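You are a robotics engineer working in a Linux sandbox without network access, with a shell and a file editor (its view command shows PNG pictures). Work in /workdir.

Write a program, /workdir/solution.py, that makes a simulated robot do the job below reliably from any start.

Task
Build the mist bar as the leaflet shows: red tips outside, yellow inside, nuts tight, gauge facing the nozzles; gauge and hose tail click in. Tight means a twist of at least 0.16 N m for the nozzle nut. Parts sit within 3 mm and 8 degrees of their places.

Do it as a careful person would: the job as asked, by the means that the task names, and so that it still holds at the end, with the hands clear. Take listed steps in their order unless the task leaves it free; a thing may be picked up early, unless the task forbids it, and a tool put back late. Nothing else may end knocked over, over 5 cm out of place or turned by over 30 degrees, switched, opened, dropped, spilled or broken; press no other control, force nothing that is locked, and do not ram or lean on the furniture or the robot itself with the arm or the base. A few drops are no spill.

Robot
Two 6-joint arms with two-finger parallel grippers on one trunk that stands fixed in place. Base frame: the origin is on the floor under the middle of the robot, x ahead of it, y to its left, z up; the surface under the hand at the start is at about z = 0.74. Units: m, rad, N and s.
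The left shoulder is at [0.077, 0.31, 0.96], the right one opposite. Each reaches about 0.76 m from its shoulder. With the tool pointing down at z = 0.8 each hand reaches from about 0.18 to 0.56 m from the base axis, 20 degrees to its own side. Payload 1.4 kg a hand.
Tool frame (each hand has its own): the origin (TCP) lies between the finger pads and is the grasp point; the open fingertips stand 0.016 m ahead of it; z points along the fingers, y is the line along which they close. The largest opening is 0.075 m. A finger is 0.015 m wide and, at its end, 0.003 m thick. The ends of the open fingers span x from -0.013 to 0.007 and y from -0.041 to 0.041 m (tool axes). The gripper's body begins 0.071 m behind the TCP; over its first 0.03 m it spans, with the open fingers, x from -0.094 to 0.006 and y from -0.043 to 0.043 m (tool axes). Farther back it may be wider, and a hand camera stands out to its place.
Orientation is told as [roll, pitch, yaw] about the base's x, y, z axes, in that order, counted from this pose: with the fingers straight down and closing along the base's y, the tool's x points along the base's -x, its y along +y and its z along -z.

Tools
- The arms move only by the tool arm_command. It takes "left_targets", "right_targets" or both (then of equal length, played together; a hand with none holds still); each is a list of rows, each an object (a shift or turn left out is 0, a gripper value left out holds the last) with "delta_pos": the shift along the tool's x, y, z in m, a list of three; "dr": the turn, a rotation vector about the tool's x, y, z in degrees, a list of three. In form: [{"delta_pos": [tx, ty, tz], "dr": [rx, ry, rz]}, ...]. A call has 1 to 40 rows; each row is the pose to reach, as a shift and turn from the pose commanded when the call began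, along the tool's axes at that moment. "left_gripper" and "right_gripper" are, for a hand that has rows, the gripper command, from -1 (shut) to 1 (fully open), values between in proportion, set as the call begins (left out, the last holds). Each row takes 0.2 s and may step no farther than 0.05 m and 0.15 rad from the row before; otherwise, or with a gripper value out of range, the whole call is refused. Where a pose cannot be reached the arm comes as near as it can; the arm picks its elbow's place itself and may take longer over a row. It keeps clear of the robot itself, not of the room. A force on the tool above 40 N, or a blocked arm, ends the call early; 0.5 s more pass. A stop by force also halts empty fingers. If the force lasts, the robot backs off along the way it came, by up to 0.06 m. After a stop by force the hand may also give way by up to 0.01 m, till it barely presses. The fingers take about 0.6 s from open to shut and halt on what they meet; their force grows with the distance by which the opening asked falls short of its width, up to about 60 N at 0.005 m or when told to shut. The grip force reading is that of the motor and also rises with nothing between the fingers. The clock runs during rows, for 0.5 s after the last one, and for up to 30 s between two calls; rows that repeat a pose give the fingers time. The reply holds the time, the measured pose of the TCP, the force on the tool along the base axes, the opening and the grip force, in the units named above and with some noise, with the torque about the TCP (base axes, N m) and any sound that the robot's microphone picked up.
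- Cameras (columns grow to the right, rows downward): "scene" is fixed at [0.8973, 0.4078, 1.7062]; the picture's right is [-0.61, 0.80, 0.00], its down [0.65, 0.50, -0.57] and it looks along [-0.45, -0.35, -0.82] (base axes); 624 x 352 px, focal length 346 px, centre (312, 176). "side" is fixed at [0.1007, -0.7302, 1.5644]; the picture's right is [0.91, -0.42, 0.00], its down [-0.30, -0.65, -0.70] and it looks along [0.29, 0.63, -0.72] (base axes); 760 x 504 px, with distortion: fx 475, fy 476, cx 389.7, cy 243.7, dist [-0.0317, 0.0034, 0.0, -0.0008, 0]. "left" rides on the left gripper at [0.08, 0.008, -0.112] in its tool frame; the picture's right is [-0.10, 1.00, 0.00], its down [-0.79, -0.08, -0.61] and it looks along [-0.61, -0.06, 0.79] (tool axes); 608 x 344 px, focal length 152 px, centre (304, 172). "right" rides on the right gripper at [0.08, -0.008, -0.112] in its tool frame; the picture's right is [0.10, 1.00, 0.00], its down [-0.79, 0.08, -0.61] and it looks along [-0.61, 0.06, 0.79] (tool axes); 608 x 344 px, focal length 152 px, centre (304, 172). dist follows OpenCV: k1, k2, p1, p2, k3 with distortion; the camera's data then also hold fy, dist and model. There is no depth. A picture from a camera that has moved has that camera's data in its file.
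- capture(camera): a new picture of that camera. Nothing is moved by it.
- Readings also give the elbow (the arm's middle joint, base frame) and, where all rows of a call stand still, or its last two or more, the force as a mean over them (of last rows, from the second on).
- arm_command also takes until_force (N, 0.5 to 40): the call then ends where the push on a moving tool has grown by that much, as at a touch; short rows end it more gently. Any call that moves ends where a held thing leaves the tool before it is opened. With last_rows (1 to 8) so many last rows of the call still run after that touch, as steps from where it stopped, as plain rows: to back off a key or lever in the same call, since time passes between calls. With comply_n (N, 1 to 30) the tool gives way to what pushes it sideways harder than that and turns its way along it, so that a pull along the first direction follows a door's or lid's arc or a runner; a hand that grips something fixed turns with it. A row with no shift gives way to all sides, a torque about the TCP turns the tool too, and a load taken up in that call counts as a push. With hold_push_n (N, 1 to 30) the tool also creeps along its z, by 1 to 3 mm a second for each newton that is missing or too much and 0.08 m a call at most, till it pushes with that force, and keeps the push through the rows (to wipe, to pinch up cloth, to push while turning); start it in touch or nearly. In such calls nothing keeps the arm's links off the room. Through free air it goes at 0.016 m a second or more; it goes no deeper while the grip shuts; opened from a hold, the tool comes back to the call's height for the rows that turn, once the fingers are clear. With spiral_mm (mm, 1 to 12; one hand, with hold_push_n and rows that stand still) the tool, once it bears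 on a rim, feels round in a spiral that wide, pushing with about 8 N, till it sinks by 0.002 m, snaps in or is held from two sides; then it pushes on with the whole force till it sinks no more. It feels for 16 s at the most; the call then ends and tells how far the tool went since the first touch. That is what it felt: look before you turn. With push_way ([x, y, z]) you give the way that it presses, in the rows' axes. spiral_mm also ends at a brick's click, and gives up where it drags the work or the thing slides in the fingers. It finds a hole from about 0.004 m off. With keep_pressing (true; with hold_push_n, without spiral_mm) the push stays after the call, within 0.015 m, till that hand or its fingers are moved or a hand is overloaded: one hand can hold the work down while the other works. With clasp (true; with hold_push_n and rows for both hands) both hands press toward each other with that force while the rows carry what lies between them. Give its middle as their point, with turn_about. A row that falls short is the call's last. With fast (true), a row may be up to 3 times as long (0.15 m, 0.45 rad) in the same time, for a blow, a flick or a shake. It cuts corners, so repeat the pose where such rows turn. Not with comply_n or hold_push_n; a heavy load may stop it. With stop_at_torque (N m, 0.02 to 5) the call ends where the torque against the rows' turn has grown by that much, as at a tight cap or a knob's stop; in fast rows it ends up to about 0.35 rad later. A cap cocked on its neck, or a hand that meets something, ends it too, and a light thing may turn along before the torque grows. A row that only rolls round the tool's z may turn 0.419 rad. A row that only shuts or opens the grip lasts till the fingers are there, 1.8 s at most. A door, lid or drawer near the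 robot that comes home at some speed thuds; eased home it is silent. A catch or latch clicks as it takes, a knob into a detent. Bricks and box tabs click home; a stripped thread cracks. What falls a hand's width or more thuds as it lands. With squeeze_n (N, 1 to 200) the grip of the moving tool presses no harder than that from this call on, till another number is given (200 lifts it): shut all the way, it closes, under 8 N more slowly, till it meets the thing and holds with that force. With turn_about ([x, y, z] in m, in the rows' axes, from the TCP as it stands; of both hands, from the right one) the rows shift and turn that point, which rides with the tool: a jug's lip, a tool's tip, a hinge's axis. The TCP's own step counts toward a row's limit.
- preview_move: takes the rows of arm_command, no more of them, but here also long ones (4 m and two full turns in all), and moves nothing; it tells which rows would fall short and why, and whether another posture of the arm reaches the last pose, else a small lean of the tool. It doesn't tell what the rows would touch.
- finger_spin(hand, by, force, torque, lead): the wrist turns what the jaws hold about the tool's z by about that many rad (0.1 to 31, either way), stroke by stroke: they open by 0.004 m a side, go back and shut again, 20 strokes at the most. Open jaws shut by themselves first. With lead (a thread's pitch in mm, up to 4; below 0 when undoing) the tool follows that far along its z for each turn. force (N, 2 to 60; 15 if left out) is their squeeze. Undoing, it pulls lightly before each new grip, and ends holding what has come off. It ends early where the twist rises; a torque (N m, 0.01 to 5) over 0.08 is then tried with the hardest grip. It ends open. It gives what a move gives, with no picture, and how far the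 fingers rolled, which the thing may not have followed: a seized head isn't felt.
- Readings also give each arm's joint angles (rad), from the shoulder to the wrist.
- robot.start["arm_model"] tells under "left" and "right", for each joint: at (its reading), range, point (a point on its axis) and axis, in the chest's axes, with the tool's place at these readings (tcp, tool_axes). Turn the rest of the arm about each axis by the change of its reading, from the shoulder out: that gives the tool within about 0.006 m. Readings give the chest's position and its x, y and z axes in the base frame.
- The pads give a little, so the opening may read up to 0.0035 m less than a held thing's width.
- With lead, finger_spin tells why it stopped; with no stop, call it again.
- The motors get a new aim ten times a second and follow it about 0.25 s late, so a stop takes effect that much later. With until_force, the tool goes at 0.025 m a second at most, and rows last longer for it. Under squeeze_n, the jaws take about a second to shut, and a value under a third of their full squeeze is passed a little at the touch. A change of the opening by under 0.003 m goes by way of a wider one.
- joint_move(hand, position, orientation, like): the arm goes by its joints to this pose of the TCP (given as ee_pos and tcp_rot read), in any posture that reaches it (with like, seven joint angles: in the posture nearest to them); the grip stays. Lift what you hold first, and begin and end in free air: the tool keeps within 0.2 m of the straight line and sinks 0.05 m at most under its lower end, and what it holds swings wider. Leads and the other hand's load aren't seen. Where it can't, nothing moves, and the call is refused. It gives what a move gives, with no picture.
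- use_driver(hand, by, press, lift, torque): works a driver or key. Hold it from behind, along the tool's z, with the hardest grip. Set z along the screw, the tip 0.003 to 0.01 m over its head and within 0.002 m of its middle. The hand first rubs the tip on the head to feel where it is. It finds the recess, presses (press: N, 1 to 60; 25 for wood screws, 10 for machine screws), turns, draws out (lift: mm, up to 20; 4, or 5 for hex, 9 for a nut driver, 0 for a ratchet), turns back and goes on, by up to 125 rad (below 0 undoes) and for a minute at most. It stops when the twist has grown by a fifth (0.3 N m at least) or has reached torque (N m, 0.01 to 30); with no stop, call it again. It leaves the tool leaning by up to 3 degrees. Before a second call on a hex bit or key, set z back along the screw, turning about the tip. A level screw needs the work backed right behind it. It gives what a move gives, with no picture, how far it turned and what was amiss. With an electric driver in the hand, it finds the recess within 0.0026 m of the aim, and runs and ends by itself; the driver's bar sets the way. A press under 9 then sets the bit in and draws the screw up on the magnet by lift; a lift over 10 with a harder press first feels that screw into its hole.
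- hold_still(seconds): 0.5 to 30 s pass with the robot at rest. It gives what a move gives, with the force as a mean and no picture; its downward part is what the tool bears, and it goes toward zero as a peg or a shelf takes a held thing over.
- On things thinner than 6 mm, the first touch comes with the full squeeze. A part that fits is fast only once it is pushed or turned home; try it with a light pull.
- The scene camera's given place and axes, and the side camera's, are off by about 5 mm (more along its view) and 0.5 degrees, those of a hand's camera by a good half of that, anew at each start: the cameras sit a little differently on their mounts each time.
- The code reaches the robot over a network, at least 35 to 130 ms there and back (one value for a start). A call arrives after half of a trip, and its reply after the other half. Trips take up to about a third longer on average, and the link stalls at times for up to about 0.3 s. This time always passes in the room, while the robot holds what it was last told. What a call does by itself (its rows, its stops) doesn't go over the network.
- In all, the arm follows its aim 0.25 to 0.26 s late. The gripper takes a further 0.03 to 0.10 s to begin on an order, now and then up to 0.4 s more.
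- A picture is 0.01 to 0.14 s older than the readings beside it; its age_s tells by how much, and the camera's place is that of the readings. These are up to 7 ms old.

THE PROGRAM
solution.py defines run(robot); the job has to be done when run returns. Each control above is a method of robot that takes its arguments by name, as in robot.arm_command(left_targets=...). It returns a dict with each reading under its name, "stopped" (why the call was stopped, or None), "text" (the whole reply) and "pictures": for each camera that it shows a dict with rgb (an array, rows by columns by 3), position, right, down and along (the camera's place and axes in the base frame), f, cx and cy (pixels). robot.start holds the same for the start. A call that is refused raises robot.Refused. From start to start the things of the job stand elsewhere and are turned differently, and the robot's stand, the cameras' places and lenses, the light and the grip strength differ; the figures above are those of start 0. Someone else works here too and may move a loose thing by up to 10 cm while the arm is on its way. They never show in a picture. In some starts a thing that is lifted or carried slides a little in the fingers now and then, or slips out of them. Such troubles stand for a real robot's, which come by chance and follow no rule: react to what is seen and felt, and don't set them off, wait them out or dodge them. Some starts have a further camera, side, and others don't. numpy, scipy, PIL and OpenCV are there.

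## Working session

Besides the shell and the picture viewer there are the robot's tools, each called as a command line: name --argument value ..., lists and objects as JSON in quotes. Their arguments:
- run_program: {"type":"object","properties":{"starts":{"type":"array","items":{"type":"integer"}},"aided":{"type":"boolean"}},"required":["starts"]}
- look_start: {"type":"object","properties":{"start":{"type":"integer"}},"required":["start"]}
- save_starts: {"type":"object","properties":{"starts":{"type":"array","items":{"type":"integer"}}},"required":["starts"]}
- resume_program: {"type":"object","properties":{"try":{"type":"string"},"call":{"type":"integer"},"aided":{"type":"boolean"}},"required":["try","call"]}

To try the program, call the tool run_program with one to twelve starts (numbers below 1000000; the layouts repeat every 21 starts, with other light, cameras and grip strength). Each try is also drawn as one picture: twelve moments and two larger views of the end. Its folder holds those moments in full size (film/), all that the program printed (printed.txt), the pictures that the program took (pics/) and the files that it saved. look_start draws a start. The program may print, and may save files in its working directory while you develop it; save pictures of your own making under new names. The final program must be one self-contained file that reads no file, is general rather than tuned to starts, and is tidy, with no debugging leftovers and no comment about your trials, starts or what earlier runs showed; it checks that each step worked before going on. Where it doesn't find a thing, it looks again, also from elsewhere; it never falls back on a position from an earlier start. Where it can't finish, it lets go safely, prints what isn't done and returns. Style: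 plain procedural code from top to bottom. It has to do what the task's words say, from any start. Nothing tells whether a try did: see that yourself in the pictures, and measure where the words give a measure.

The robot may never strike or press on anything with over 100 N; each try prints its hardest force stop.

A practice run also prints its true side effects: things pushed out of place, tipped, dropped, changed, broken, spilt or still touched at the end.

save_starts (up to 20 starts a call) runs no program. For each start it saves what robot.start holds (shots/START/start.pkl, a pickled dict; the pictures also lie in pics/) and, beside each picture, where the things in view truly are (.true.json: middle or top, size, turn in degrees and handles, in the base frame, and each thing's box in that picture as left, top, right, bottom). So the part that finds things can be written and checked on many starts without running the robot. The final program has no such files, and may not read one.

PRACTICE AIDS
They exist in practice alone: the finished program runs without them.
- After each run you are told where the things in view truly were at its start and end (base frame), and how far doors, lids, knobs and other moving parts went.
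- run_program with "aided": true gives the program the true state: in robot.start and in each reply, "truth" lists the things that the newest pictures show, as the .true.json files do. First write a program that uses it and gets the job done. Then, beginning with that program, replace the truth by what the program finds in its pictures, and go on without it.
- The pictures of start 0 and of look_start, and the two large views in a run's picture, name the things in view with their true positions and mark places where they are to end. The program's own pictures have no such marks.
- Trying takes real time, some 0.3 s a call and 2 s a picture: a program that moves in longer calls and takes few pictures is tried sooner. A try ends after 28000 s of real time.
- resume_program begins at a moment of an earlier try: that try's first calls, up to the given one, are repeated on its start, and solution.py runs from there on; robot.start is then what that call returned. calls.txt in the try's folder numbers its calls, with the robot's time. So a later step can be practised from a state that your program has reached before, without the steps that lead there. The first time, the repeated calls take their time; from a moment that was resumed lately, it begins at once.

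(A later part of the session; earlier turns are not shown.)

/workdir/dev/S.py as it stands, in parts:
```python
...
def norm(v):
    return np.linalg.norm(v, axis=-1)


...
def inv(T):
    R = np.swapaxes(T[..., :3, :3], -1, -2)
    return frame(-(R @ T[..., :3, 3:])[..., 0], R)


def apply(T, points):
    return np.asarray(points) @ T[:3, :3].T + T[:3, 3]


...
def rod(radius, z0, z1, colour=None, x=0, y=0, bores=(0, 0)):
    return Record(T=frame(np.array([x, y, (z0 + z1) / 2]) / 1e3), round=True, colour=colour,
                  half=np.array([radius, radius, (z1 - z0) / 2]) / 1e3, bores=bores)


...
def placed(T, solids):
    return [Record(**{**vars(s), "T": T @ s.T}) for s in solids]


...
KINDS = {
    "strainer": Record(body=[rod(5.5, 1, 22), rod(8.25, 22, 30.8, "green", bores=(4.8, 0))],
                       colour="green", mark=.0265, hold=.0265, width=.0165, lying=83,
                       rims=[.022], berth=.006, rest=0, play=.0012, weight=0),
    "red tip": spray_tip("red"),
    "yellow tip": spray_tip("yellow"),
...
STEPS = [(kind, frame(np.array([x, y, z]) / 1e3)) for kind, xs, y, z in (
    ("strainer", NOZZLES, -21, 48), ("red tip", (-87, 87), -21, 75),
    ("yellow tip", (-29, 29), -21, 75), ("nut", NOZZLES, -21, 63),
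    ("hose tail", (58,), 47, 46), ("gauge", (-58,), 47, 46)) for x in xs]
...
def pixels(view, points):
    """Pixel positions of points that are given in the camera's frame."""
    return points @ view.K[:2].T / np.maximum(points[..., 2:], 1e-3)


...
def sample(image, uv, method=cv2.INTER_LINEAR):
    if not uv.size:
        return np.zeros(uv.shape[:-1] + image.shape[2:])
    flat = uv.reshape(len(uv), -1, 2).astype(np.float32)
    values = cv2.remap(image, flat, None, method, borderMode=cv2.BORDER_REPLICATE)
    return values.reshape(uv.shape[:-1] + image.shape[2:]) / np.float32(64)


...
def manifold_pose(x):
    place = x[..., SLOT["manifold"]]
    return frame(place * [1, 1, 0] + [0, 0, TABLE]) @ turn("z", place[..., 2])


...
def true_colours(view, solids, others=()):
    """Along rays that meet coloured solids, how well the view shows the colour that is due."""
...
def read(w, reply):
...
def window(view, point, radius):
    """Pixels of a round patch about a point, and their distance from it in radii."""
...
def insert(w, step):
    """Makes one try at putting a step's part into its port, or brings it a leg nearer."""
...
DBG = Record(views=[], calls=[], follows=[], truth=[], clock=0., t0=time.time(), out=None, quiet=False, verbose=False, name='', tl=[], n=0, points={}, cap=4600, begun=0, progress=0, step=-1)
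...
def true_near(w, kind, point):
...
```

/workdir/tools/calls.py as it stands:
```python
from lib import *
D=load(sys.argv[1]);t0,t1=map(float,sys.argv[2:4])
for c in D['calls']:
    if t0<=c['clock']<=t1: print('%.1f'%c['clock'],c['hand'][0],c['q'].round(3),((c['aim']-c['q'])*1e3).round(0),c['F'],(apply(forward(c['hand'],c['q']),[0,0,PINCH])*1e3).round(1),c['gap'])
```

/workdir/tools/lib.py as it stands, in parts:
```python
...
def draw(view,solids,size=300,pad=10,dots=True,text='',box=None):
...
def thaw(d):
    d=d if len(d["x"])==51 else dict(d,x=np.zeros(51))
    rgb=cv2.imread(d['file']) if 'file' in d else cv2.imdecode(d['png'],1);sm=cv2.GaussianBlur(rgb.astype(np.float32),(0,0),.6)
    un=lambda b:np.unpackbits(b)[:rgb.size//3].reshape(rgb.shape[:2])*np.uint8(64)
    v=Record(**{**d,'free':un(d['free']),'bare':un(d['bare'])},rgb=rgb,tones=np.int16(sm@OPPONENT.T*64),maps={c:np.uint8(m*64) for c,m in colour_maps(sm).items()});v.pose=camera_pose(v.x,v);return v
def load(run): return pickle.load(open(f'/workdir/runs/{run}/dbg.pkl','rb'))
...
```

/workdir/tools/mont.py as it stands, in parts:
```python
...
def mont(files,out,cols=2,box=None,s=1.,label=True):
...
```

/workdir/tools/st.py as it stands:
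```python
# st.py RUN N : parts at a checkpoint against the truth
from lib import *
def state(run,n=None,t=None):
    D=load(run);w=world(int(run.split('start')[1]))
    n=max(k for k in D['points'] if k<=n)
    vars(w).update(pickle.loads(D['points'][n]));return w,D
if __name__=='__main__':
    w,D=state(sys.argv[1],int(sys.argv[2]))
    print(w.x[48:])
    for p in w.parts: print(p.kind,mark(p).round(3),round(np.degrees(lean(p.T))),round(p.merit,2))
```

run_program --starts '[169,170,171,174,178,181,183,185,186,187]' --aided true

```text
start 169: the program ran to its end; ended at 1925 s after 936 calls; force stops 0; side effects: none; picture: runs/040_start169/film.png
truly, at the start (base frame, m): mist bar manifold middle [0.534, 0.052, 0.775], turned -93.0 degrees; nozzle strainer middle [0.395, 0.543, 0.755], turned -61.0 degrees; red spray tip middle [0.445, 0.417, 0.757], turned -7.0 degrees; nozzle strainer middle [0.578, 0.26, 0.763], turned 131.0 degrees; yellow spray tip middle [0.402, 0.451, 0.757], turned 14.0 degrees; nozzle strainer middle [0.523, 0.243, 0.763], turned -77.0 degrees; yellow spray tip middle [0.389, 0.34, 0.757], turned -7.0 degrees; nozzle strainer middle [0.492, 0.433, 0.763], turned -41.0 degrees; red spray tip middle [0.727, 0.132, 0.749], turned 2.0 degrees; nozzle nut middle [0.454, -0.225, 0.759], turned -9.0 degrees; nozzle nut middle [0.383, -0.211, 0.751], turned 9.0 degrees; nozzle nut middle [0.703, -0.246, 0.759], turned 134.0 degrees; nozzle nut middle [0.441, -0.428, 0.751], turned 46.0 degrees; pressure gauge middle [0.654, 0.421, 0.787], turned -16.0 degrees; hose tail middle [0.404, -0.112, 0.768], turned -42.0 degrees; white parts board middle [0.522, 0.358, 0.75], turned -93.0 degrees
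truly, at the end (base frame, m): mist bar manifold middle [0.533, 0.051, 0.775], turned -93.0 degrees; nozzle strainer middle [0.517, 0.139, 0.804], turned -118.0 degrees; red spray tip middle [0.517, 0.139, 0.824], turned -83.0 degrees; nozzle strainer middle [0.51, 0.023, 0.804], turned 106.0 degrees; yellow spray tip middle [0.514, 0.081, 0.824], turned -45.0 degrees; nozzle strainer middle [0.507, -0.034, 0.804], turned -103.0 degrees; yellow spray tip middle [0.51, 0.024, 0.824], turned -41.0 degrees; nozzle strainer middle [0.514, 0.081, 0.803], turned -81.0 degrees; red spray tip middle [0.507, -0.035, 0.824], turned -16.0 degrees; nozzle nut middle [0.513, 0.082, 0.814], turned -79.0 degrees; nozzle nut middle [0.516, 0.139, 0.814], turned 72.0 degrees; nozzle nut middle [0.51, 0.024, 0.814], turned 144.0 degrees; nozzle nut middle [0.507, -0.034, 0.814], turned 69.0 degrees; pressure gauge middle [0.583, 0.107, 0.826], turned -94.0 degrees; hose tail middle [0.577, -0.009, 0.814], turned -38.0 degrees; white parts board middle [0.522, 0.358, 0.75], turned -93.0 degrees
fitted 14 loose 0
sim 1925 s, real 2115 s, cpu 194 s, 207 views, 261 MB

start 170: the program ran to its end; ended at 2026 s after 952 calls; force stops 0; side effects: none; picture: runs/040_start170/film.png
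truly, at the start (base frame, m): mist bar manifold middle [0.521, -0.004, 0.775], turned -87.0 degrees; nozzle strainer middle [0.486, 0.501, 0.755], turned 70.0 degrees; red spray tip middle [0.361, 0.078, 0.749], turned 45.0 degrees; nozzle strainer middle [0.443, 0.374, 0.763], turned -23.0 degrees; yellow spray tip middle [0.486, 0.274, 0.757], turned -136.0 degrees; nozzle strainer middle [0.535, 0.176, 0.763], turned 97.0 degrees; yellow spray tip middle [0.35, 0.002, 0.749], turned 39.0 degrees; nozzle strainer middle [0.342, 0.227, 0.747], turned -87.0 degrees; red spray tip middle [0.388, 0.158, 0.757], turned 3.0 degrees; nozzle nut middle [0.498, -0.368, 0.759], turned 119.0 degrees; nozzle nut middle [0.35, -0.08, 0.751], turned -146.0 degrees; nozzle nut middle [0.547, -0.168, 0.759], turned -31.0 degrees; nozzle nut middle [0.644, -0.189, 0.759], turned -129.0 degrees; pressure gauge middle [0.565, 0.401, 0.787], turned 103.0 degrees; hose tail middle [0.629, -0.249, 0.776], turned 22.0 degrees; white parts board middle [0.489, 0.283, 0.75], turned -84.0 degrees
truly, at the end (base frame, m): mist bar manifold middle [0.519, -0.005, 0.775], turned -88.0 degrees; nozzle strainer middle [0.495, 0.081, 0.803], turned 10.0 degrees; red spray tip middle [0.502, -0.092, 0.824], turned 40.0 degrees; nozzle strainer middle [0.498, 0.024, 0.804], turned -67.0 degrees; yellow spray tip middle [0.497, 0.024, 0.824], turned -172.0 degrees; nozzle strainer middle [0.502, -0.092, 0.804], turned 62.0 degrees; yellow spray tip middle [0.499, -0.034, 0.824], turned 63.0 degrees; nozzle strainer middle [0.5, -0.034, 0.804], turned 89.0 degrees; red spray tip middle [0.495, 0.081, 0.824], turned -5.0 degrees; nozzle nut middle [0.502, -0.092, 0.814], turned 141.0 degrees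; nozzle nut middle [0.495, 0.082, 0.814], turned 129.0 degrees; nozzle nut middle [0.497, 0.024, 0.814], turned -51.0 degrees; nozzle nut middle [0.499, -0.034, 0.814], turned -110.0 degrees; pressure gauge middle [0.564, 0.055, 0.826], turned -88.0 degrees; hose tail middle [0.569, -0.061, 0.814], turned 32.0 degrees; white parts board middle [0.489, 0.283, 0.75], turned -84.0 degrees
fitted 14 loose 0
sim 2026 s, real 2162 s, cpu 221 s, 213 views, 260 MB

start 171: the program ran to its end; ended at 2019 s after 1007 calls; force stops 0; side effects: none; picture: runs/040_start171/film.png
truly, at the start (base frame, m): mist bar manifold middle [0.518, 0.088, 0.775], turned -90.0 degrees; nozzle strainer middle [0.621, 0.11, 0.755], turned -16.0 degrees; red spray tip middle [0.38, 0.053, 0.749], turned 19.0 degrees; nozzle strainer middle [0.437, 0.27, 0.763], turned 160.0 degrees; yellow spray tip middle [0.356, 0.287, 0.747], turned -88.0 degrees; nozzle strainer middle [0.622, 0.053, 0.755], turned 54.0 degrees; yellow spray tip middle [0.504, 0.309, 0.757], turned 169.0 degrees; nozzle strainer middle [0.338, 0.267, 0.755], turned -109.0 degrees; red spray tip middle [0.604, 0.399, 0.757], turned -27.0 degrees; nozzle nut middle [0.513, -0.143, 0.759], turned 18.0 degrees; nozzle nut middle [0.555, -0.276, 0.759], turned -103.0 degrees; nozzle nut middle [0.404, -0.343, 0.751], turned -174.0 degrees; nozzle nut middle [0.362, -0.257, 0.751], turned -92.0 degrees; pressure gauge middle [0.632, 0.293, 0.787], turned -38.0 degrees; hose tail middle [0.477, -0.405, 0.768], turned -151.0 degrees; white fittings board middle [0.532, -0.187, 0.749], turned -92.0 degrees
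truly, at the end (base frame, m): mist bar manifold middle [0.517, 0.087, 0.775], turned -90.0 degrees; nozzle strainer middle [0.496, 0.058, 0.804], turned -27.0 degrees; red spray tip middle [0.495, 0.0, 0.824], turned 21.0 degrees; nozzle strainer middle [0.497, 0.173, 0.804], turned 152.0 degrees; yellow spray tip middle [0.496, 0.058, 0.824], turned 164.0 degrees; nozzle strainer middle [0.495, 0.0, 0.803], turned 45.0 degrees; yellow spray tip middle [0.497, 0.116, 0.824], turned 145.0 degrees; nozzle strainer middle [0.497, 0.115, 0.804], turned -116.0 degrees; red spray tip middle [0.497, 0.173, 0.824], turned -87.0 degrees; nozzle nut middle [0.497, 0.174, 0.814], turned 42.0 degrees; nozzle nut middle [0.496, 0.058, 0.814], turned -65.0 degrees; nozzle nut middle [0.496, 0.0, 0.814], turned 109.0 degrees; nozzle nut middle [0.496, 0.116, 0.814], turned -16.0 degrees; pressure gauge middle [0.565, 0.144, 0.826], turned -90.0 degrees; hose tail middle [0.564, 0.028, 0.814], turned -98.0 degrees; white parts board middle [0.507, 0.385, 0.75], turned -90.0 degrees
fitted 14 loose 0
sim 2019 s, real 2137 s, cpu 197 s, 216 views, 260 MB

start 174: the program ran to its end; ended at 2423 s after 1102 calls; force stops 0; side effects: none; picture: runs/040_start174/film.png
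truly, at the start (base frame, m): mist bar manifold middle [0.518, -0.011, 0.775], turned -88.0 degrees; nozzle strainer middle [0.55, 0.323, 0.763], turned 134.0 degrees; red spray tip middle [0.598, 0.249, 0.757], turned -72.0 degrees; nozzle strainer middle [0.5, 0.279, 0.763], turned -93.0 degrees; yellow spray tip middle [0.498, 0.503, 0.749], turned 12.0 degrees; nozzle strainer middle [0.529, 0.141, 0.755], turned 29.0 degrees; yellow spray tip middle [0.687, -0.039, 0.749], turned 3.0 degrees; nozzle strainer middle [0.336, -0.093, 0.755], turned -70.0 degrees; red spray tip middle [0.379, 0.094, 0.749], turned 166.0 degrees; nozzle nut middle [0.493, -0.263, 0.759], turned -51.0 degrees; nozzle nut middle [0.407, -0.042, 0.751], turned 63.0 degrees; nozzle nut middle [0.547, -0.223, 0.759], turned -21.0 degrees; nozzle nut middle [0.584, -0.299, 0.759], turned -145.0 degrees; pressure gauge middle [0.632, 0.344, 0.787], turned -67.0 degrees; hose tail middle [0.396, -0.182, 0.776], turned 5.0 degrees; white parts board middle [0.513, 0.29, 0.75], turned -90.0 degrees
truly, at the end (base frame, m): mist bar manifold middle [0.517, -0.012, 0.775], turned -89.0 degrees; red spray tip middle [0.495, 0.075, 0.824], turned -93.0 degrees; yellow spray tip middle [0.495, 0.017, 0.824], turned -40.0 degrees; yellow spray tip middle [0.497, -0.041, 0.824], turned -10.0 degrees; red spray tip middle [0.498, -0.099, 0.824], turned 160.0 degrees; nozzle nut middle [0.497, -0.041, 0.814], turned -21.0 degrees; nozzle nut middle [0.494, 0.075, 0.814], turned 79.0 degrees; nozzle nut middle [0.495, 0.017, 0.814], turned 24.0 degrees; nozzle nut middle [0.498, -0.099, 0.814], turned -151.0 degrees; pressure gauge middle [0.792, 0.291, 0.751], turned -17.0 degrees; hose tail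 middle [0.565, -0.068, 0.814], turned 6.0 degrees; white parts board middle [0.513, 0.29, 0.75], turned -90.0 degrees; white fittings board middle [0.522, -0.284, 0.749], turned -91.0 degrees
Not done: put in gauge
fitted 13 loose 0
sim 2423 s, real 2333 s, cpu 267 s, 297 views, 338 MB

start 178: the program ran to its end; ended at 2302 s after 1035 calls; force stops 0; side effects: none; picture: runs/040_start178/film.png
truly, at the start (base frame, m): mist bar manifold middle [0.581, 0.036, 0.775], turned -89.0 degrees; nozzle strainer middle [0.441, 0.149, 0.755], turned 66.0 degrees; red spray tip middle [0.516, 0.191, 0.749], turned -155.0 degrees; nozzle strainer middle [0.444, 0.08, 0.755], turned 11.0 degrees; yellow spray tip middle [0.513, 0.527, 0.749], turned -19.0 degrees; nozzle strainer middle [0.482, 0.088, 0.755], turned 3.0 degrees; yellow spray tip middle [0.642, 0.405, 0.757], turned -154.0 degrees; nozzle strainer middle [0.665, 0.275, 0.763], turned 78.0 degrees; red spray tip middle [0.385, 0.287, 0.749], turned -18.0 degrees; nozzle nut middle [0.698, 0.162, 0.751], turned 126.0 degrees; nozzle nut middle [0.514, -0.423, 0.751], turned 65.0 degrees; nozzle nut middle [0.396, -0.06, 0.751], turned 169.0 degrees; nozzle nut middle [0.376, -0.322, 0.751], turned -82.0 degrees; pressure gauge middle [0.408, 0.463, 0.779], turned 49.0 degrees; hose tail middle [0.546, -0.329, 0.776], turned 19.0 degrees; white parts board middle [0.557, 0.335, 0.75], turned -90.0 degrees
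truly, at the end (base frame, m): mist bar manifold middle [0.581, 0.035, 0.775], turned -88.0 degrees; nozzle strainer middle [0.56, 0.064, 0.803], turned 66.0 degrees; red spray tip middle [0.563, -0.052, 0.824], turned -103.0 degrees; nozzle strainer middle [0.562, -0.052, 0.804], turned 11.0 degrees; yellow spray tip middle [0.56, 0.064, 0.824], turned -40.0 degrees; nozzle strainer middle [0.561, 0.006, 0.804], turned -1.0 degrees; yellow spray tip middle [0.561, 0.006, 0.824], turned 170.0 degrees; nozzle strainer middle [0.558, 0.121, 0.804], turned -168.0 degrees; red spray tip middle [0.558, 0.122, 0.824], turned -39.0 degrees; nozzle nut middle [0.558, 0.122, 0.814], turned 127.0 degrees; nozzle nut middle [0.563, -0.052, 0.814], turned 77.0 degrees; nozzle nut middle [0.559, 0.064, 0.814], turned 129.0 degrees; nozzle nut middle [0.561, 0.006, 0.814], turned -80.0 degrees; pressure gauge middle [0.627, 0.095, 0.826], turned -89.0 degrees; hose tail middle [0.63, -0.021, 0.814], turned 58.0 degrees; white parts board middle [0.557, 0.335, 0.75], turned -90.0 degrees
fitted 14 loose 0
sim 2302 s, real 2469 s, cpu 239 s, 238 views, 262 MB

start 181: the program ran to its end; ended at 1792 s after 790 calls; force stops 0; side effects: none; picture: runs/040_start181/film.png
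truly, at the start (base frame, m): mist bar manifold middle [0.543, 0.195, 0.775], turned 81.0 degrees; nozzle strainer middle [0.634, 0.449, 0.763], turned 111.0 degrees; red spray tip middle [0.625, 0.57, 0.757], turned 11.0 degrees; nozzle strainer middle [0.661, 0.299, 0.755], turned 33.0 degrees; yellow spray tip middle [0.41, 0.272, 0.749], turned 11.0 degrees; nozzle strainer middle [0.538, 0.461, 0.763], turned -74.0 degrees; yellow spray tip middle [0.667, 0.153, 0.749], turned 122.0 degrees; nozzle strainer middle [0.517, 0.382, 0.763], turned -110.0 degrees; red spray tip middle [0.356, 0.454, 0.749], turned -77.0 degrees; nozzle nut middle [0.358, 0.133, 0.751], turned -172.0 degrees; nozzle nut middle [0.42, 0.106, 0.751], turned -152.0 degrees; nozzle nut middle [0.405, -0.255, 0.751], turned -142.0 degrees; nozzle nut middle [0.488, -0.291, 0.751], turned -86.0 degrees; pressure gauge middle [0.447, 0.675, 0.779], turned -164.0 degrees; hose tail middle [0.497, -0.158, 0.776], turned -32.0 degrees; white fittings board middle [0.517, -0.088, 0.749], turned -91.0 degrees
truly, at the end (base frame, m): mist bar manifold middle [0.543, 0.195, 0.775], turned 82.0 degrees; red spray tip middle [0.576, 0.278, 0.824], turned -18.0 degrees; yellow spray tip middle [0.568, 0.221, 0.824], turned 1.0 degrees; yellow spray tip middle [0.559, 0.164, 0.824], turned 99.0 degrees; red spray tip middle [0.551, 0.106, 0.824], turned -115.0 degrees; nozzle nut middle [0.576, 0.279, 0.819], turned -159.0 degrees; nozzle nut middle [0.568, 0.221, 0.819], turned -154.0 degrees; nozzle nut middle [0.56, 0.164, 0.819], turned -83.0 degrees; nozzle nut middle [0.551, 0.106, 0.819], turned -48.0 degrees; pressure gauge middle [0.447, 0.675, 0.779], turned -164.0 degrees; hose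 tail middle [0.497, -0.158, 0.776], turned -32.0 degrees; white parts board middle [0.508, 0.508, 0.75], turned -91.0 degrees
Not done: put in red tip
Not done: put in nut
Not done: tighten nut
Not done: tighten nut
Not done: tighten nut
Not done: put in hose tail
Not done: put in gauge
fitted 10 loose 3
sim 1792 s, real 1844 s, cpu 359 s, 270 views, 285 MB

start 183: the program ran to its end; ended at 2404 s after 1183 calls; force stops 0; side effects: none; picture: runs/040_start183/film.png
truly, at the start (base frame, m): mist bar manifold middle [0.581, 0.016, 0.775], turned -88.0 degrees; nozzle strainer middle [0.594, 0.37, 0.763], turned -104.0 degrees; red spray tip middle [0.413, 0.319, 0.757], turned -157.0 degrees; nozzle strainer middle [0.418, 0.454, 0.755], turned -61.0 degrees; yellow spray tip middle [0.587, 0.286, 0.757], turned 8.0 degrees; nozzle strainer middle [0.424, 0.403, 0.763], turned 162.0 degrees; yellow spray tip middle [0.548, 0.316, 0.757], turned 139.0 degrees; nozzle strainer middle [0.696, 0.013, 0.755], turned -155.0 degrees; red spray tip middle [0.437, -0.01, 0.749], turned 43.0 degrees; nozzle nut middle [0.467, -0.074, 0.751], turned -125.0 degrees; nozzle nut middle [0.389, -0.393, 0.751], turned 54.0 degrees; nozzle nut middle [0.501, -0.459, 0.751], turned -130.0 degrees; nozzle nut middle [0.438, -0.171, 0.759], turned -129.0 degrees; pressure gauge middle [0.641, 0.347, 0.787], turned -121.0 degrees; hose tail middle [0.598, -0.19, 0.776], turned -120.0 degrees; white parts board middle [0.539, 0.284, 0.75], turned -89.0 degrees
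truly, at the end (base frame, m): mist bar manifold middle [0.581, 0.015, 0.775], turned -87.0 degrees; nozzle strainer middle [0.562, -0.015, 0.803], turned -116.0 degrees; red spray tip middle [0.556, 0.1, 0.824], turned -176.0 degrees; nozzle strainer middle [0.556, 0.101, 0.803], turned -96.0 degrees; yellow spray tip middle [0.562, -0.015, 0.824], turned -16.0 degrees; nozzle strainer middle [0.558, 0.043, 0.804], turned 120.0 degrees; yellow spray tip middle [0.559, 0.043, 0.824], turned 112.0 degrees; nozzle strainer middle [0.564, -0.073, 0.804], turned 151.0 degrees; red spray tip middle [0.564, -0.073, 0.824], turned 31.0 degrees; nozzle nut middle [0.556, 0.101, 0.814], turned 174.0 degrees; nozzle nut middle [0.561, -0.015, 0.814], turned 6.0 degrees; nozzle nut middle [0.564, -0.073, 0.814], turned -125.0 degrees; nozzle nut middle [0.559, 0.043, 0.814], turned -61.0 degrees; pressure gauge middle [0.625, 0.075, 0.826], turned -89.0 degrees; hose tail middle [0.631, -0.041, 0.814], turned -117.0 degrees; white parts board middle [0.539, 0.284, 0.75], turned -89.0 degrees
fitted 14 loose 0
sim 2404 s, real 2503 s, cpu 207 s, 243 views, 260 MB

start 185: the program ran to its end; ended at 2020 s after 985 calls; force stops 0; side effects: none; picture: runs/040_start185/film.png
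truly, at the start (base frame, m): mist bar manifold middle [0.463, -0.219, 0.775], turned 161.0 degrees; nozzle strainer middle [0.534, -0.038, 0.763], turned -42.0 degrees; red spray tip middle [0.348, 0.183, 0.749], turned -130.0 degrees; nozzle strainer middle [0.345, -0.085, 0.755], turned -5.0 degrees; yellow spray tip middle [0.425, -0.064, 0.749], turned 149.0 degrees; nozzle strainer middle [0.686, 0.028, 0.755], turned -137.0 degrees; yellow spray tip middle [0.37, 0.273, 0.749], turned -133.0 degrees; nozzle strainer middle [0.505, 0.086, 0.763], turned 126.0 degrees; red spray tip middle [0.625, 0.176, 0.757], turned 161.0 degrees; nozzle nut middle [0.434, -0.375, 0.759], turned -39.0 degrees; nozzle nut middle [0.356, -0.573, 0.751], turned -15.0 degrees; nozzle nut middle [0.605, -0.555, 0.759], turned -134.0 degrees; nozzle nut middle [0.559, -0.383, 0.759], turned -28.0 degrees; pressure gauge middle [0.583, 0.011, 0.787], turned -92.0 degrees; hose tail middle [0.331, -0.421, 0.768], turned 137.0 degrees; white fittings board middle [0.538, -0.49, 0.749], turned -89.0 degrees
truly, at the end (base frame, m): mist bar manifold middle [0.463, -0.218, 0.775], turned 161.0 degrees; nozzle strainer middle [0.496, -0.208, 0.804], turned -60.0 degrees; red spray tip middle [0.388, -0.169, 0.824], turned -165.0 degrees; nozzle strainer middle [0.552, -0.228, 0.804], turned -41.0 degrees; yellow spray tip middle [0.496, -0.208, 0.824], turned 122.0 degrees; nozzle strainer middle [0.442, -0.189, 0.804], turned 164.0 degrees; yellow spray tip middle [0.443, -0.189, 0.824], turned 154.0 degrees; nozzle strainer middle [0.387, -0.17, 0.804], turned 84.0 degrees; red spray tip middle [0.551, -0.227, 0.824], turned 179.0 degrees; nozzle nut middle [0.388, -0.17,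 0.814], turned -41.0 degrees; nozzle nut middle [0.552, -0.228, 0.814], turned 34.0 degrees; nozzle nut middle [0.497, -0.208, 0.814], turned -118.0 degrees; nozzle nut middle [0.442, -0.189, 0.814], turned 6.0 degrees; pressure gauge middle [0.502, -0.282, 0.826], turned 161.0 degrees; hose tail middle [0.392, -0.244, 0.814], turned -175.0 degrees; white fittings board middle [0.538, -0.49, 0.749], turned -89.0 degrees
fitted 14 loose 0
sim 2020 s, real 2069 s, cpu 179 s, 217 views, 261 MB

start 186: the program ran to its end; ended at 1599 s after 672 calls; force stops 0; side effects: none; picture: runs/040_start186/film.png
truly, at the start (base frame, m): mist bar manifold middle [0.528, 0.125, 0.775], turned 89.0 degrees; nozzle strainer middle [0.405, 0.196, 0.755], turned -95.0 degrees; red spray tip middle [0.617, 0.352, 0.747], turned 107.0 degrees; nozzle strainer middle [0.634, 0.542, 0.755], turned 49.0 degrees; yellow spray tip middle [0.291, 0.533, 0.749], turned 51.0 degrees; nozzle strainer middle [0.492, 0.397, 0.763], turned 134.0 degrees; yellow spray tip middle [0.642, 0.399, 0.749], turned 32.0 degrees; nozzle strainer middle [0.403, 0.248, 0.755], turned 78.0 degrees; red spray tip middle [0.499, 0.637, 0.749], turned -86.0 degrees; nozzle nut middle [0.295, -0.164, 0.751], turned -169.0 degrees; nozzle nut middle [0.328, 0.074, 0.751], turned -1.0 degrees; nozzle nut middle [0.568, -0.093, 0.759], turned 98.0 degrees; nozzle nut middle [0.469, -0.29, 0.759], turned 149.0 degrees; pressure gauge middle [0.344, 0.309, 0.787], turned -77.0 degrees; hose tail middle [0.331, 0.189, 0.768], turned 10.0 degrees; white parts board middle [0.457, 0.435, 0.75], turned -90.0 degrees
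truly, at the end (base frame, m): mist bar manifold middle [0.528, 0.125, 0.775], turned 89.0 degrees; red spray tip middle [0.548, 0.037, 0.824], turned 76.0 degrees; nozzle strainer middle [0.55, 0.211, 0.804], turned 18.0 degrees; yellow spray tip middle [0.548, 0.154, 0.824], turned 4.0 degrees; nozzle strainer middle [0.549, 0.153, 0.804], turned 101.0 degrees; yellow spray tip middle [0.549, 0.096, 0.824], turned -7.0 degrees; nozzle strainer middle [0.548, 0.096, 0.804], turned 77.0 degrees; red spray tip middle [0.55, 0.211, 0.824], turned -138.0 degrees; nozzle nut middle [0.295, -0.164, 0.751], turned -169.0 degrees; nozzle nut middle [0.328, 0.074, 0.751], turned -1.0 degrees; nozzle nut middle [0.568, -0.093, 0.759], turned 98.0 degrees; nozzle nut middle [0.547, 0.037, 0.819], turned 179.0 degrees; pressure gauge middle [0.344, 0.309, 0.787], turned -77.0 degrees; hose tail middle [0.331, 0.189, 0.768], turned 10.0 degrees; white parts board middle [0.457, 0.435, 0.75], turned -90.0 degrees; white fittings board middle [0.482, -0.164, 0.749], turned -91.0 degrees
Not done: put in red tip
Not done: put in nut
Not done: put in nut
Not done: put in nut
Not done: put in nut
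Not done: put in hose tail
Not done: put in gauge
fitted 7 loose 0
sim 1599 s, real 1666 s, cpu 332 s, 221 views, 296 MB

start 187: the program ran to its end; ended at 1976 s after 931 calls; force stops 0; side effects: none; picture: runs/040_start187/film.png
truly, at the start (base frame, m): mist bar manifold middle [0.524, 0.103, 0.775], turned -91.0 degrees; nozzle strainer middle [0.341, 0.252, 0.755], turned 83.0 degrees; red spray tip middle [0.58, 0.479, 0.757], turned 117.0 degrees; nozzle strainer middle [0.681, 0.372, 0.755], turned 133.0 degrees; yellow spray tip middle [0.455, 0.458, 0.757], turned 48.0 degrees; nozzle strainer middle [0.54, 0.612, 0.755], turned -133.0 degrees; yellow spray tip middle [0.461, 0.341, 0.757], turned 54.0 degrees; nozzle strainer middle [0.451, 0.563, 0.755], turned -158.0 degrees; red spray tip middle [0.367, 0.114, 0.749], turned -165.0 degrees; nozzle nut middle [0.563, -0.363, 0.751], turned 149.0 degrees; nozzle nut middle [0.473, -0.198, 0.759], turned -42.0 degrees; nozzle nut middle [0.644, 0.027, 0.751], turned -102.0 degrees; nozzle nut middle [0.61, -0.233, 0.759], turned -116.0 degrees; pressure gauge middle [0.403, 0.299, 0.787], turned -74.0 degrees; hose tail middle [0.418, 0.215, 0.768], turned 24.0 degrees; white parts board middle [0.507, 0.385, 0.75], turned -90.0 degrees
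truly, at the end (base frame, m): mist bar manifold middle [0.524, 0.103, 0.775], turned -91.0 degrees; nozzle strainer middle [0.501, 0.017, 0.804], turned 51.0 degrees; red spray tip middle [0.505, 0.191, 0.824], turned 84.0 degrees; nozzle strainer middle [0.502, 0.075, 0.804], turned 109.0 degrees; yellow spray tip middle [0.503, 0.132, 0.824], turned 10.0 degrees; nozzle strainer middle [0.504, 0.191, 0.803], turned -180.0 degrees; yellow spray tip middle [0.503, 0.075, 0.824], turned 14.0 degrees; nozzle strainer middle [0.504, 0.133, 0.804], turned 156.0 degrees; red spray tip middle [0.501, 0.017, 0.824], turned -167.0 degrees; nozzle nut middle [0.501, 0.016, 0.814], turned 159.0 degrees; nozzle nut middle [0.503, 0.132, 0.814], turned -5.0 degrees; nozzle nut middle [0.504, 0.19, 0.814], turned 141.0 degrees; nozzle nut middle [0.502, 0.074, 0.814], turned -108.0 degrees; pressure gauge middle [0.572, 0.16, 0.826], turned -91.0 degrees; hose tail middle [0.57, 0.044, 0.814], turned 0.0 degrees; white parts board middle [0.507, 0.385, 0.75], turned -90.0 degrees
fitted 14 loose 0
sim 1976 s, real 2083 s, cpu 193 s, 206 views, 262 MB
```

```bash
cd /workdir; for r in 181 186; do grep -B7 -A3 "TIP MISSING" runs/040_start$r/out.txt | grep -v " cal " | cut -c1-150; done; grep -l "TIP MISSING" runs/0[23]*/out.txt; grep -n -A16 "^def true_colours" src/*.py
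```

```text
1181    held 0.57 0.57 0.79 [-0.3 -0.1  0.   2.5] [-0.2 -0.1  0.2 12.7] 0.0269  err [ 0.8  0.3 -0.7] tilt 0 yaw -159.0
1181        foot 0 [ 0.5 -0.3  5. ] in 1.00 TRUE [-0.   0.6  5. ] tilt 0 yaw -159.0 man [0.543, 0.195] 82.0
1183      soft 8 0.0276 7.7
1184      soft 2 0.0276 5.6
1194    seated? 0.59 0.78 [-0.2  0.3  0.4 21.7  2.9 -0. ] TRUE [ 1.   0.8 -0. ] tilt 0 yaw -159.0 man [0.543, 0.195] 82.0
1194    TIP MISSING 0.12955729166666666
1194    NOT SEATED
 962    held 0.68 0.53 0.84 [-1.7 -0.2  0.1 -3.5] [  0.8  -0.    2.3 209.7] 0.0271  err [-0.   0.2 -0.5] tilt 0 yaw 179.0
 962        foot 0 [0.8 0.3 4.9] in 1.00 TRUE [-0.6 -0.7  5. ] tilt 0 yaw 179.0 man [0.528, 0.125] 89.0
 965      soft 8 0.0275 10.9
 966      soft 2 0.0277 5.7
 975    seated? 0.59 0.78 [ 1.  -1.4  0.7 -9.8 -9.8  0. ] TRUE [-0.6  0.3 -0. ] tilt 0 yaw 179.0 man [0.528, 0.125] 89.0
 975    TIP MISSING 0.11555989583333333
 975    NOT SEATED
runs/024_start21/out.txt
runs/024_start24/out.txt
runs/024_start27/out.txt
runs/024_start32/out.txt
runs/030_start56/out.txt
runs/033_start96/out.txt
src/d_calib.py:88:def true_colours(view, solids, others=()):
src/d_calib.py-89-    """Along rays that meet coloured solids, how well the view shows the colour that is due."""
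src/d_calib.py-90-    points = np.vstack([(corners([s]) + s.T[:3, 3]) / 2 for s in solids if s.colour])
src/d_calib.py-91-    points, eye = points[in_sight(view, points)], view.pose[:3, 3]
src/d_calib.py-92-    first = entry([*solids, *others], eye, points - eye).argmin(0)
src/d_calib.py-93-    due = np.array([s.colour or "" for s in solids] + [""] * len(others))[first]
src/d_calib.py-94-    uv = pixels(view, apply(inv(view.pose), points))
src/d_calib.py-95-    return np.concatenate([sample(shown, uv[due == colour]) for colour, shown in view.maps.items()])
src/d_calib.py-96-
src/d_calib.py-97-
src/d_calib.py-98-def expectation(w, x, view):
src/d_calib.py-99-    """The manifold's pose in a view, its Jacobian in the filter's state, and its covariance."""
src/d_calib.py-100-    states = x + 1e-6 * np.eye(len(x) + 1, len(x))
src/d_calib.py-101-    seen = inv(camera_pose(states, view)) @ manifold_pose(states)
src/d_calib.py-102-    H = unshift(inv(seen[-1]) @ seen[:-1]).T * 1e6
src/d_calib.py-103-    shake = H[:, SLOT[view.camera]][:, -6:] * SHAKE
src/d_calib.py-104-    return seen[-1], H, H @ w.P @ H.T + shake @ shake.T
```

```bash
cd /workdir; t=$(grep -m1 "STEP 13" runs/040_start174/out.txt | awk '{print $1}'); W=150 tools/g 040_start174 $t $((t+260)) "." "dial|fingers" | head -50
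```

```text
1801 seated? 0.65 0.88 [-0.1 0.8 0.9 21.2 3.9 0.2] TRUE [-1.3 0.2 -0.] tilt 0 yaw 6.0
1801 STEP 13 gauge put_in call 851
1801 route gauge left tilt 46 cost 0.8 9.4 slant 0.0 side 3 VIA [0.38 0.002 0.74] 0
1832 locate gauge 1.29 0.57 0.73 1 err [1.6 -2.7 2.2] tilt 0 yaw -67.0
1832 route gauge left tilt 40 cost 0.1 0.6 slant 0.0 side 1 
1837 refine gauge 0.59 0.60 [-0.3 -0.2 -0.1]
1837 refine gauge 0.60 0.60 [0.1 -0.1 -0.2]
1837 take 0 [1. -0.3 -39.6] err [1.8 -2.9 1.9] tilt 0 yaw -67.0
1841 refine gauge 0.57 0.67 [-0.6 3.3 0.]
1841 take 1 [0.2 2. -1.] err [1.2 0.4 1.9] tilt 0 yaw -67.0
1848 nudge 7 [0. 0.2 -0.7] [1. 0.4 -2.3]
1848 refine gauge 0.59 0.68 [0.2 0.1 0.7]
1848 take 2 [0.6 0.3 -0.2] err [1.4 0.5 2.6] tilt 0 yaw -67.0
1852 gap 0.0497 0.049 [-0.2 -1.1 57.1]
1855 held 0.57 0.58 0.72 [-0.3 0.1 0.3 -5.2] [0.6 0.1 3.2 125.6] 0.0489 err [2. 0.7 2.9] tilt 1 yaw -67.0
1855 bring cost 0.5
1858 ! left stopped in row 11 (left hand): the held thing left the tool; the commanded pose is now the measured one {} [-0.8, -0.2, -1.0]
1863 anchor left False [0. 2. -1.7 -2.9 2. 0.5]
1868 seated? 0.17 0.59 [1.8 0.2 1.7 79.4 -50.8 -93.9] TRUE [-240.6 232.8 -74.5] tilt 90 yaw -17.0
1868 NOT SEATED
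1875 locate gauge 0.58 0.24 0.38 82 err [-247.2 -255.5 48.8] tilt 90 yaw -17.0
1884 locate gauge 0.84 0.22 0.68 61 err [-247.4 -236.2 52.9] tilt 90 yaw -17.0
1895 locate gauge 0.98 0.24 0.75 1 err [-232.3 -244.5 63.5] tilt 90 yaw -17.0
1902 locate gauge 0.99 0.25 0.74 3 err [-231.6 -245. 61.8] tilt 90 yaw -17.0
1902 STEP 13 gauge put_in call 891
1902 route gauge left tilt 46 cost 3.2 4.0 slant 0.0 side 1 
1914 locate gauge 0.94 0.23 0.71 2 err [-231.8 -245.9 62.] tilt 90 yaw -17.0
1919 locate gauge 0.96 0.22 0.74 2 err [-231.6 -244.8 61.5] tilt 90 yaw -17.0
1926 locate gauge 0.99 0.23 0.76 1 err [-232.4 -244.4 60.3] tilt 90 yaw -17.0
1926 route gauge right tilt 66 cost 5.6 10.0 slant 0.0 side 2 
1950 locate gauge 0.84 0.28 0.56 1 err [-231.3 -245.1 60.5] tilt 90 yaw -17.0
1955 locate gauge 0.90 0.27 0.63 2 err [-231.1 -245.1 61.5] tilt 90 yaw -17.0
1960 locate gauge 0.95 0.32 0.64 1 err [-230.3 -246.6 61.9] tilt 90 yaw -17.0
1960 route gauge left tilt 40 cost 2.8 3.3 slant 0.0 side 1 
1988 locate gauge 0.93 0.25 0.68 2 err [-234.6 -246. 63.] tilt 90 yaw -17.0
1994 locate gauge 1.08 0.28 0.80 1 err [-232.6 -243.3 61.9] tilt 90 yaw -17.0
1994 route gauge right tilt 60 cost 4.3 8.0 slant 0.0 side 2 
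2015 refine gauge 0.29 0.00 [-0.2 0.9 -0.4]
2015 refine gauge 0.37 0.00 [0.2 0.8 0.9]
2015 take 0 [1.3 2. -38.] err [-232.1 -242.3 62.8] tilt 90 yaw -17.0
2019 refine gauge 0.45 0.00 [-0.5 -0.8 0.6]
2019 take 1 [-0.6 -2.5 -2.9] err [-232.8 -244.3 63.4] tilt 90 yaw -17.0
2022 nudge 3 [0.2 0.4 -0.1] [-3.1 -3.1 1.]
2022 refine gauge 0.44 0.00 [-0.3 -0.4 0.]
2022 take 2 [-0.1 -0.8 -1.5] err [-233.5 -246. 63.4] tilt 90 yaw -17.0
2028 gap 0.0 0.0216 [0.1 0.6 50.1]
2031 NOT TAKEN gauge [0.5561 0.0464 0.7929] False
2031 STEP 13 gauge put_in call 932
2031 route gauge right tilt 58 cost 4.8 8.4 slant 0.0 side 2 
2046 locate gauge 0.92 0.29 0.68 69 err [-253.4 -259.1 54.8] tilt 90 yaw -17.0
```

```bash
cd /workdir; cat > /tmp/a.py <<'E'
import sys; sys.path.insert(0,'/workdir/tools')
from st import *
ims=[]
for run,t in (('040_start181',1194),('040_start186',975)):
    D=load(run);V=D['views'];i=int(np.argmin([abs(v['clock']-t) for v in V]))
    for d in V[i-1:i+1]:
        v=thaw(d);step=11 if '181' in run else 8
        for e,(kind,seat) in d['fitted'].items():
            if 'tip' in kind and seat[0,3]==STEPS[step][1][0,3]:
                top=placed(manifold_pose(v.x)@seat,[rod(5,13,18,KINDS[kind].colour)])
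                print(run,d['name'],kind,true_colours(v,top).round(2))
                ims.append(draw(v,top,300,pad=18,dots=True))
                u=pixels(v,apply(inv(v.pose),top[0].T[:3,3])).round().astype(int);print(v.rgb[u[1]-2:u[1]+3,u[0]].tolist())
mont(ims,'v/a.png',4)
E
python /tmp/a.py
```

```text
040_start181 seen_seated red tip [0.   0.   0.   0.   0.   0.   0.   0.   0.   0.02 0.02 0.   0.02 0.   0.   0.   0.   0.   0.   0.   0.   0.   0.   0.  ]
[[42, 24, 25], [65, 39, 39], [83, 52, 53], [95, 63, 64], [99, 67, 69]]
040_start181 look_from_best red tip [0.12 0.   0.36 0.05 0.64 0.11 0.83 0.19 0.86 0.27 0.69 0.22 0.73 0.09 0.58 0.   0.27 0.   0.09 0.   0.   0.   0.03 0.  ]
[[73, 31, 31], [102, 54, 54], [125, 74, 75], [131, 82, 84], [125, 78, 79]]
040_start186 seen_seated red tip [0.   0.42 0.   0.58 0.   0.52 0.   0.19 0.   0.03 0.   0.02 0.   0.03 0.   0.05 0.   0.09 0.   0.11 0.   0.05 0.02 0.11]
[[83, 83, 87], [55, 47, 50], [48, 26, 28], [91, 53, 56], [125, 75, 78]]
040_start186 look_from_best red tip [0.   0.06 0.   0.16 0.   0.25 0.   0.16 0.   0.03 0.   0.   0.02 0.   0.25 0.   0.47 0.   0.64 0.   0.72 0.   0.33 0.02]
[[40, 20, 25], [55, 21, 23], [101, 56, 59], [129, 78, 83], [172, 123, 129]]
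```

View /workdir/v/a.png

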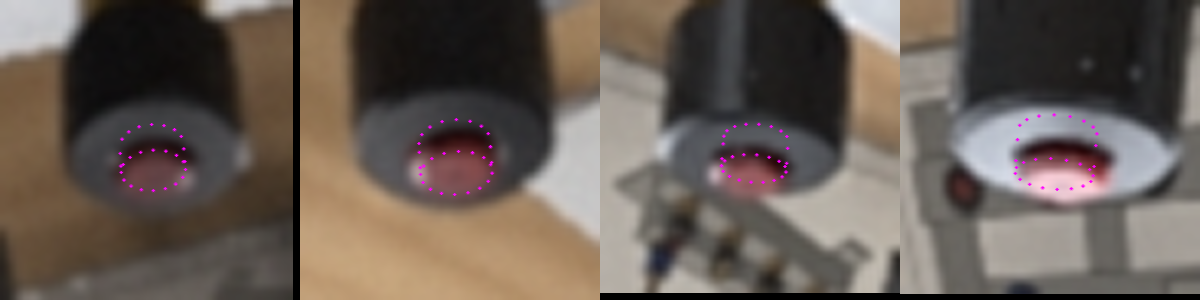

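```bash
cd /workdir; cat > /tmp/a.py <<'E'
import sys; sys.path.insert(0,'/workdir/tools')
from st import *
import re
rows=[]
for f in sorted(glob.glob('runs/024_*/out.txt')+glob.glob('runs/03[0-7]_*/out.txt')+glob.glob('runs/040_*/out.txt')):
    run=f.split('/')[1]
    try: D=load(run)
    except Exception: continue
    V=D['views'];L=open(f).read().splitlines();step=None
    for k,l in enumerate(L):
        m=re.search(r'STEP (\d+) (.*?) (put_in|tighten|call)',l)
        if m: step=int(m[1]) if m[2]=='nut' and m[3]!='tighten' else None
        if step and 'seated?' in l and k+1<len(L) and ('STEP' in L[k+1] or 'TIP MISSING' in L[k+1]):
            t=float(l.split()[0]);i=int(np.argmin([abs(v['clock']-t) for v in V]))
            if len(V[i]['x'])!=51: continue
            res=[]
            for d in V[i-1:i+1]:
                try: v=thaw(d)
                except Exception: continue
                p=apply(manifold_pose(v.x)@STEPS[step][1],[0,0,.0275])
                uv,_=window(v,p,.004)
                if not len(uv): continue
                tn=sample(v.tones,uv);warm=(tn[:,1]+2*tn[:,2])/3/(tn[:,0]+20)
                res.append(np.percentile(warm,75))
            DBG.truth=V[i]['truth'];w=Record(x=V[i]['x']);kind='red tip' if step in (8,11) else 'yellow tip'
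            tr=true_near(w,kind,p);there=tr is not None and norm(tr['c']-p)<.011
            if res: rows.append((max(res),run,t,kind,there,'MISSING' in L[k+1],np.round(res,2)))
rows.sort(key=lambda r:r[0]);print(len(rows))
for r in rows[:14]+[r for r in rows[14:] if r[5] or not r[4]]: print(*r[1:])
E
python /tmp/a.py
```

```text
308
030_start56 1712.0 red tip False True [-0.05 -0.02]
024_start24 828.0 red tip False True [-0.06 -0.01]
024_start21 695.0 red tip False True [-0.09 -0.01]
033_start96 1120.0 yellow tip False True [-0.13 -0.  ]
024_start27 1428.0 red tip False True [-0.  0.]
024_start32 1516.0 red tip False True [-0.09  0.  ]
040_start186 975.0 red tip True True [0.42 0.33]
024_start31 1378.0 red tip True False [0.28 0.52]
040_start181 1194.0 red tip True True [0.37 0.54]
033_start96 843.0 red tip True False [0.54 0.46]
040_start183 1302.0 red tip True False [0.49 0.59]
037_start179 1084.0 red tip True False [0.57 0.59]
035_start86 1416.0 red tip True False [0.6  0.56]
032_start82 976.0 red tip True False [0.64 0.49]
```

```bash
cd /workdir; cat > /tmp/b.py <<'E'
import re,glob,numpy as np
S=[];Lc=[]
for f in sorted(glob.glob('/workdir/runs/03[0-7]_*/out.txt')+glob.glob('/workdir/runs/040_*/out.txt')):
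    kind=''
    for l in open(f):
        m=re.search(r'STEP \d+ (.*?) (put_in|tighten)',l)
        if m: kind=m[1]
        m=re.search(r'seated\? (\S+) (\S+) .*TRUE \[(.*?)\]',l)
        if m: S.append((float(m[1]),float(m[2]),np.linalg.norm(np.array(m[3].split(),float)),kind,f.split('/')[3],l.split()[0]))
        m=re.search(r'locate (.*?) (\d\S+) (\S+) (\S+) (\d+) err \[(.*?)\]',l)
        if m: Lc.append((float(m[3]),float(m[4]),np.linalg.norm(np.array(m[6].split(),float)),m[1],f.split('/')[3],l.split()[0],float(m[2])))
print('seated true, low score');[print(*s) for s in sorted(s for s in S if s[2]<3)[:8]]
print('seated false, high sum');[print(*s) for s in sorted((s for s in S if s[2]>5),key=lambda s:-s[0]-s[1])[:8]]
print('locate true, low score',len(Lc));[print(*s) for s in sorted(s for s in Lc if s[2]<8)[:8]]
print('locate false, high score');[print(*s) for s in sorted((s for s in Lc if s[2]>25 and s[6]>.8),key=lambda s:-s[0])[:12]]
E
python /tmp/b.py; for r in 031_start56 033_start77 037_start175 040_start174; do t=$(grep -m1 "left the tool" runs/$r/out.txt | awk '{print $1}'); python tools/calls.py $r $((t-1)) $t | tail -1 | cut -c1-10,95-; grep -A8 -m1 "left the tool" runs/$r/out.txt >/dev/null; awk -v t=$t '$1>t && $2=="parts"' runs/$r/out.txt | head -1 | cut -c1-250; done
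```

```text
seated true, low score
0.31 0.49 1.6278820596099706 red tip 033_start77 790
0.32 0.55 1.6278820596099706 red tip 033_start77 794
0.33 0.64 0.8062257748298549 red tip 032_start81 772
0.35 0.76 0.8544003745317532 red tip 035_start98 659
0.37 0.7 1.6278820596099708 yellow tip 032_start63 733
0.38 0.71 1.2 red tip 033_start96 637
0.39 0.74 1.077032961426901 yellow tip 031_start56 1028
0.4 0.67 1.2083045973594573 red tip 037_start176 992
seated false, high sum
0.68 0.89 5.036864103785211 nut 031_start44 2725
0.65 0.88 5.036864103785211 nut 031_start44 2476
0.64 0.88 5.036864103785211 nut 031_start44 2223
0.63 0.83 5.036864103785211 nut 031_start44 2486
0.63 0.83 5.036864103785211 nut 031_start44 2735
0.61 0.83 5.036864103785211 nut 031_start44 2233
0.62 0.79 5.025932749251625 nut 031_start44 2490
0.63 0.78 5.025932749251625 nut 031_start44 2740
locate true, low score 1347
0.34 0.86 5.48270006474912 gauge 036_start91 2157 1.2
0.37 0.8 7.877182237323192 gauge 036_start91 2184 1.16
0.39 0.64 2.692582403567252 red tip 031_start46 789 1.03
0.4 0.69 1.3453624047073711 yellow tip 035_start98 815 1.09
0.42 0.64 1.8814887722226779 yellow tip 037_start176 1166 1.05
0.42 0.73 1.392838827718412 yellow tip 032_start66 715 1.12
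0.42 0.78 2.0639767440550294 nut 040_start186 990 1.2
0.42 0.89 4.817675788178361 nut 035_start121 1140 1.31
locate false, high score
0.62 0.57 55.38275905008706 strainer 035_start167 327 0.92
0.53 0.47 336.1170331893342 yellow tip 033_start96 1352 0.85
0.48 0.6 67.67614055189613 strainer 040_start178 273 1.08
0.46 0.61 93.89318399117158 strainer 032_start80 462 1.06
0.43 0.6 96.17666037038299 strainer 033_start134 747 1.03
0.41 0.62 328.0483653365765 yellow tip 033_start96 1356 0.96
0.39 0.57 93.5998931623322 yellow tip 031_start44 811 0.95
0.39 0.85 327.8624559171117 yellow tip 033_start96 1364 0.96
0.38 0.49 94.13272544657357 strainer 032_start80 468 0.86
0.38 0.64 66.07124942060653 nut 033_start67 850 1.03
0.38 0.85 327.4153783804298 yellow tip 033_start96 1360 0.96
0.36 0.58 65.85597922740196 yellow tip 031_start51 702 0.95
608.7 r [ , 1.6, -0.2] [563.4 -29.  860.7] 0.0
 718 parts 10 h1.3@0.691,-0.252/0 n1.7@0.561,-0.353/1 y1.6@0.425,-0.067/0 r1.5@0.462,-0.043/40 n1.4@0.494,-0.091/0 n1.4@0.400,-0.404/0 n1.4@0.400,-0.355/0 g1.3@0.424,0.450/0 y1.3@0.478,0.331/0 r1.3@0.554,0.233/0
1325 parts 4 h1.4@0.690,-0.250/0 n1.7@0.557,-0.349/0 n1.5@0.494,-0.089/0 g1.4@0.425,0.453/0
1878.8 l [.9, -1.7, -1.2] [668.2 195.1 903.2] 0.002
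1992 parts 1 g1.3@0.722,0.201/88
1857.7 l [.8, -0.2, -1.0] [631.9 283.1 887.9] 0.0
2286 parts 1 g1.0@0.787,0.269/90
```

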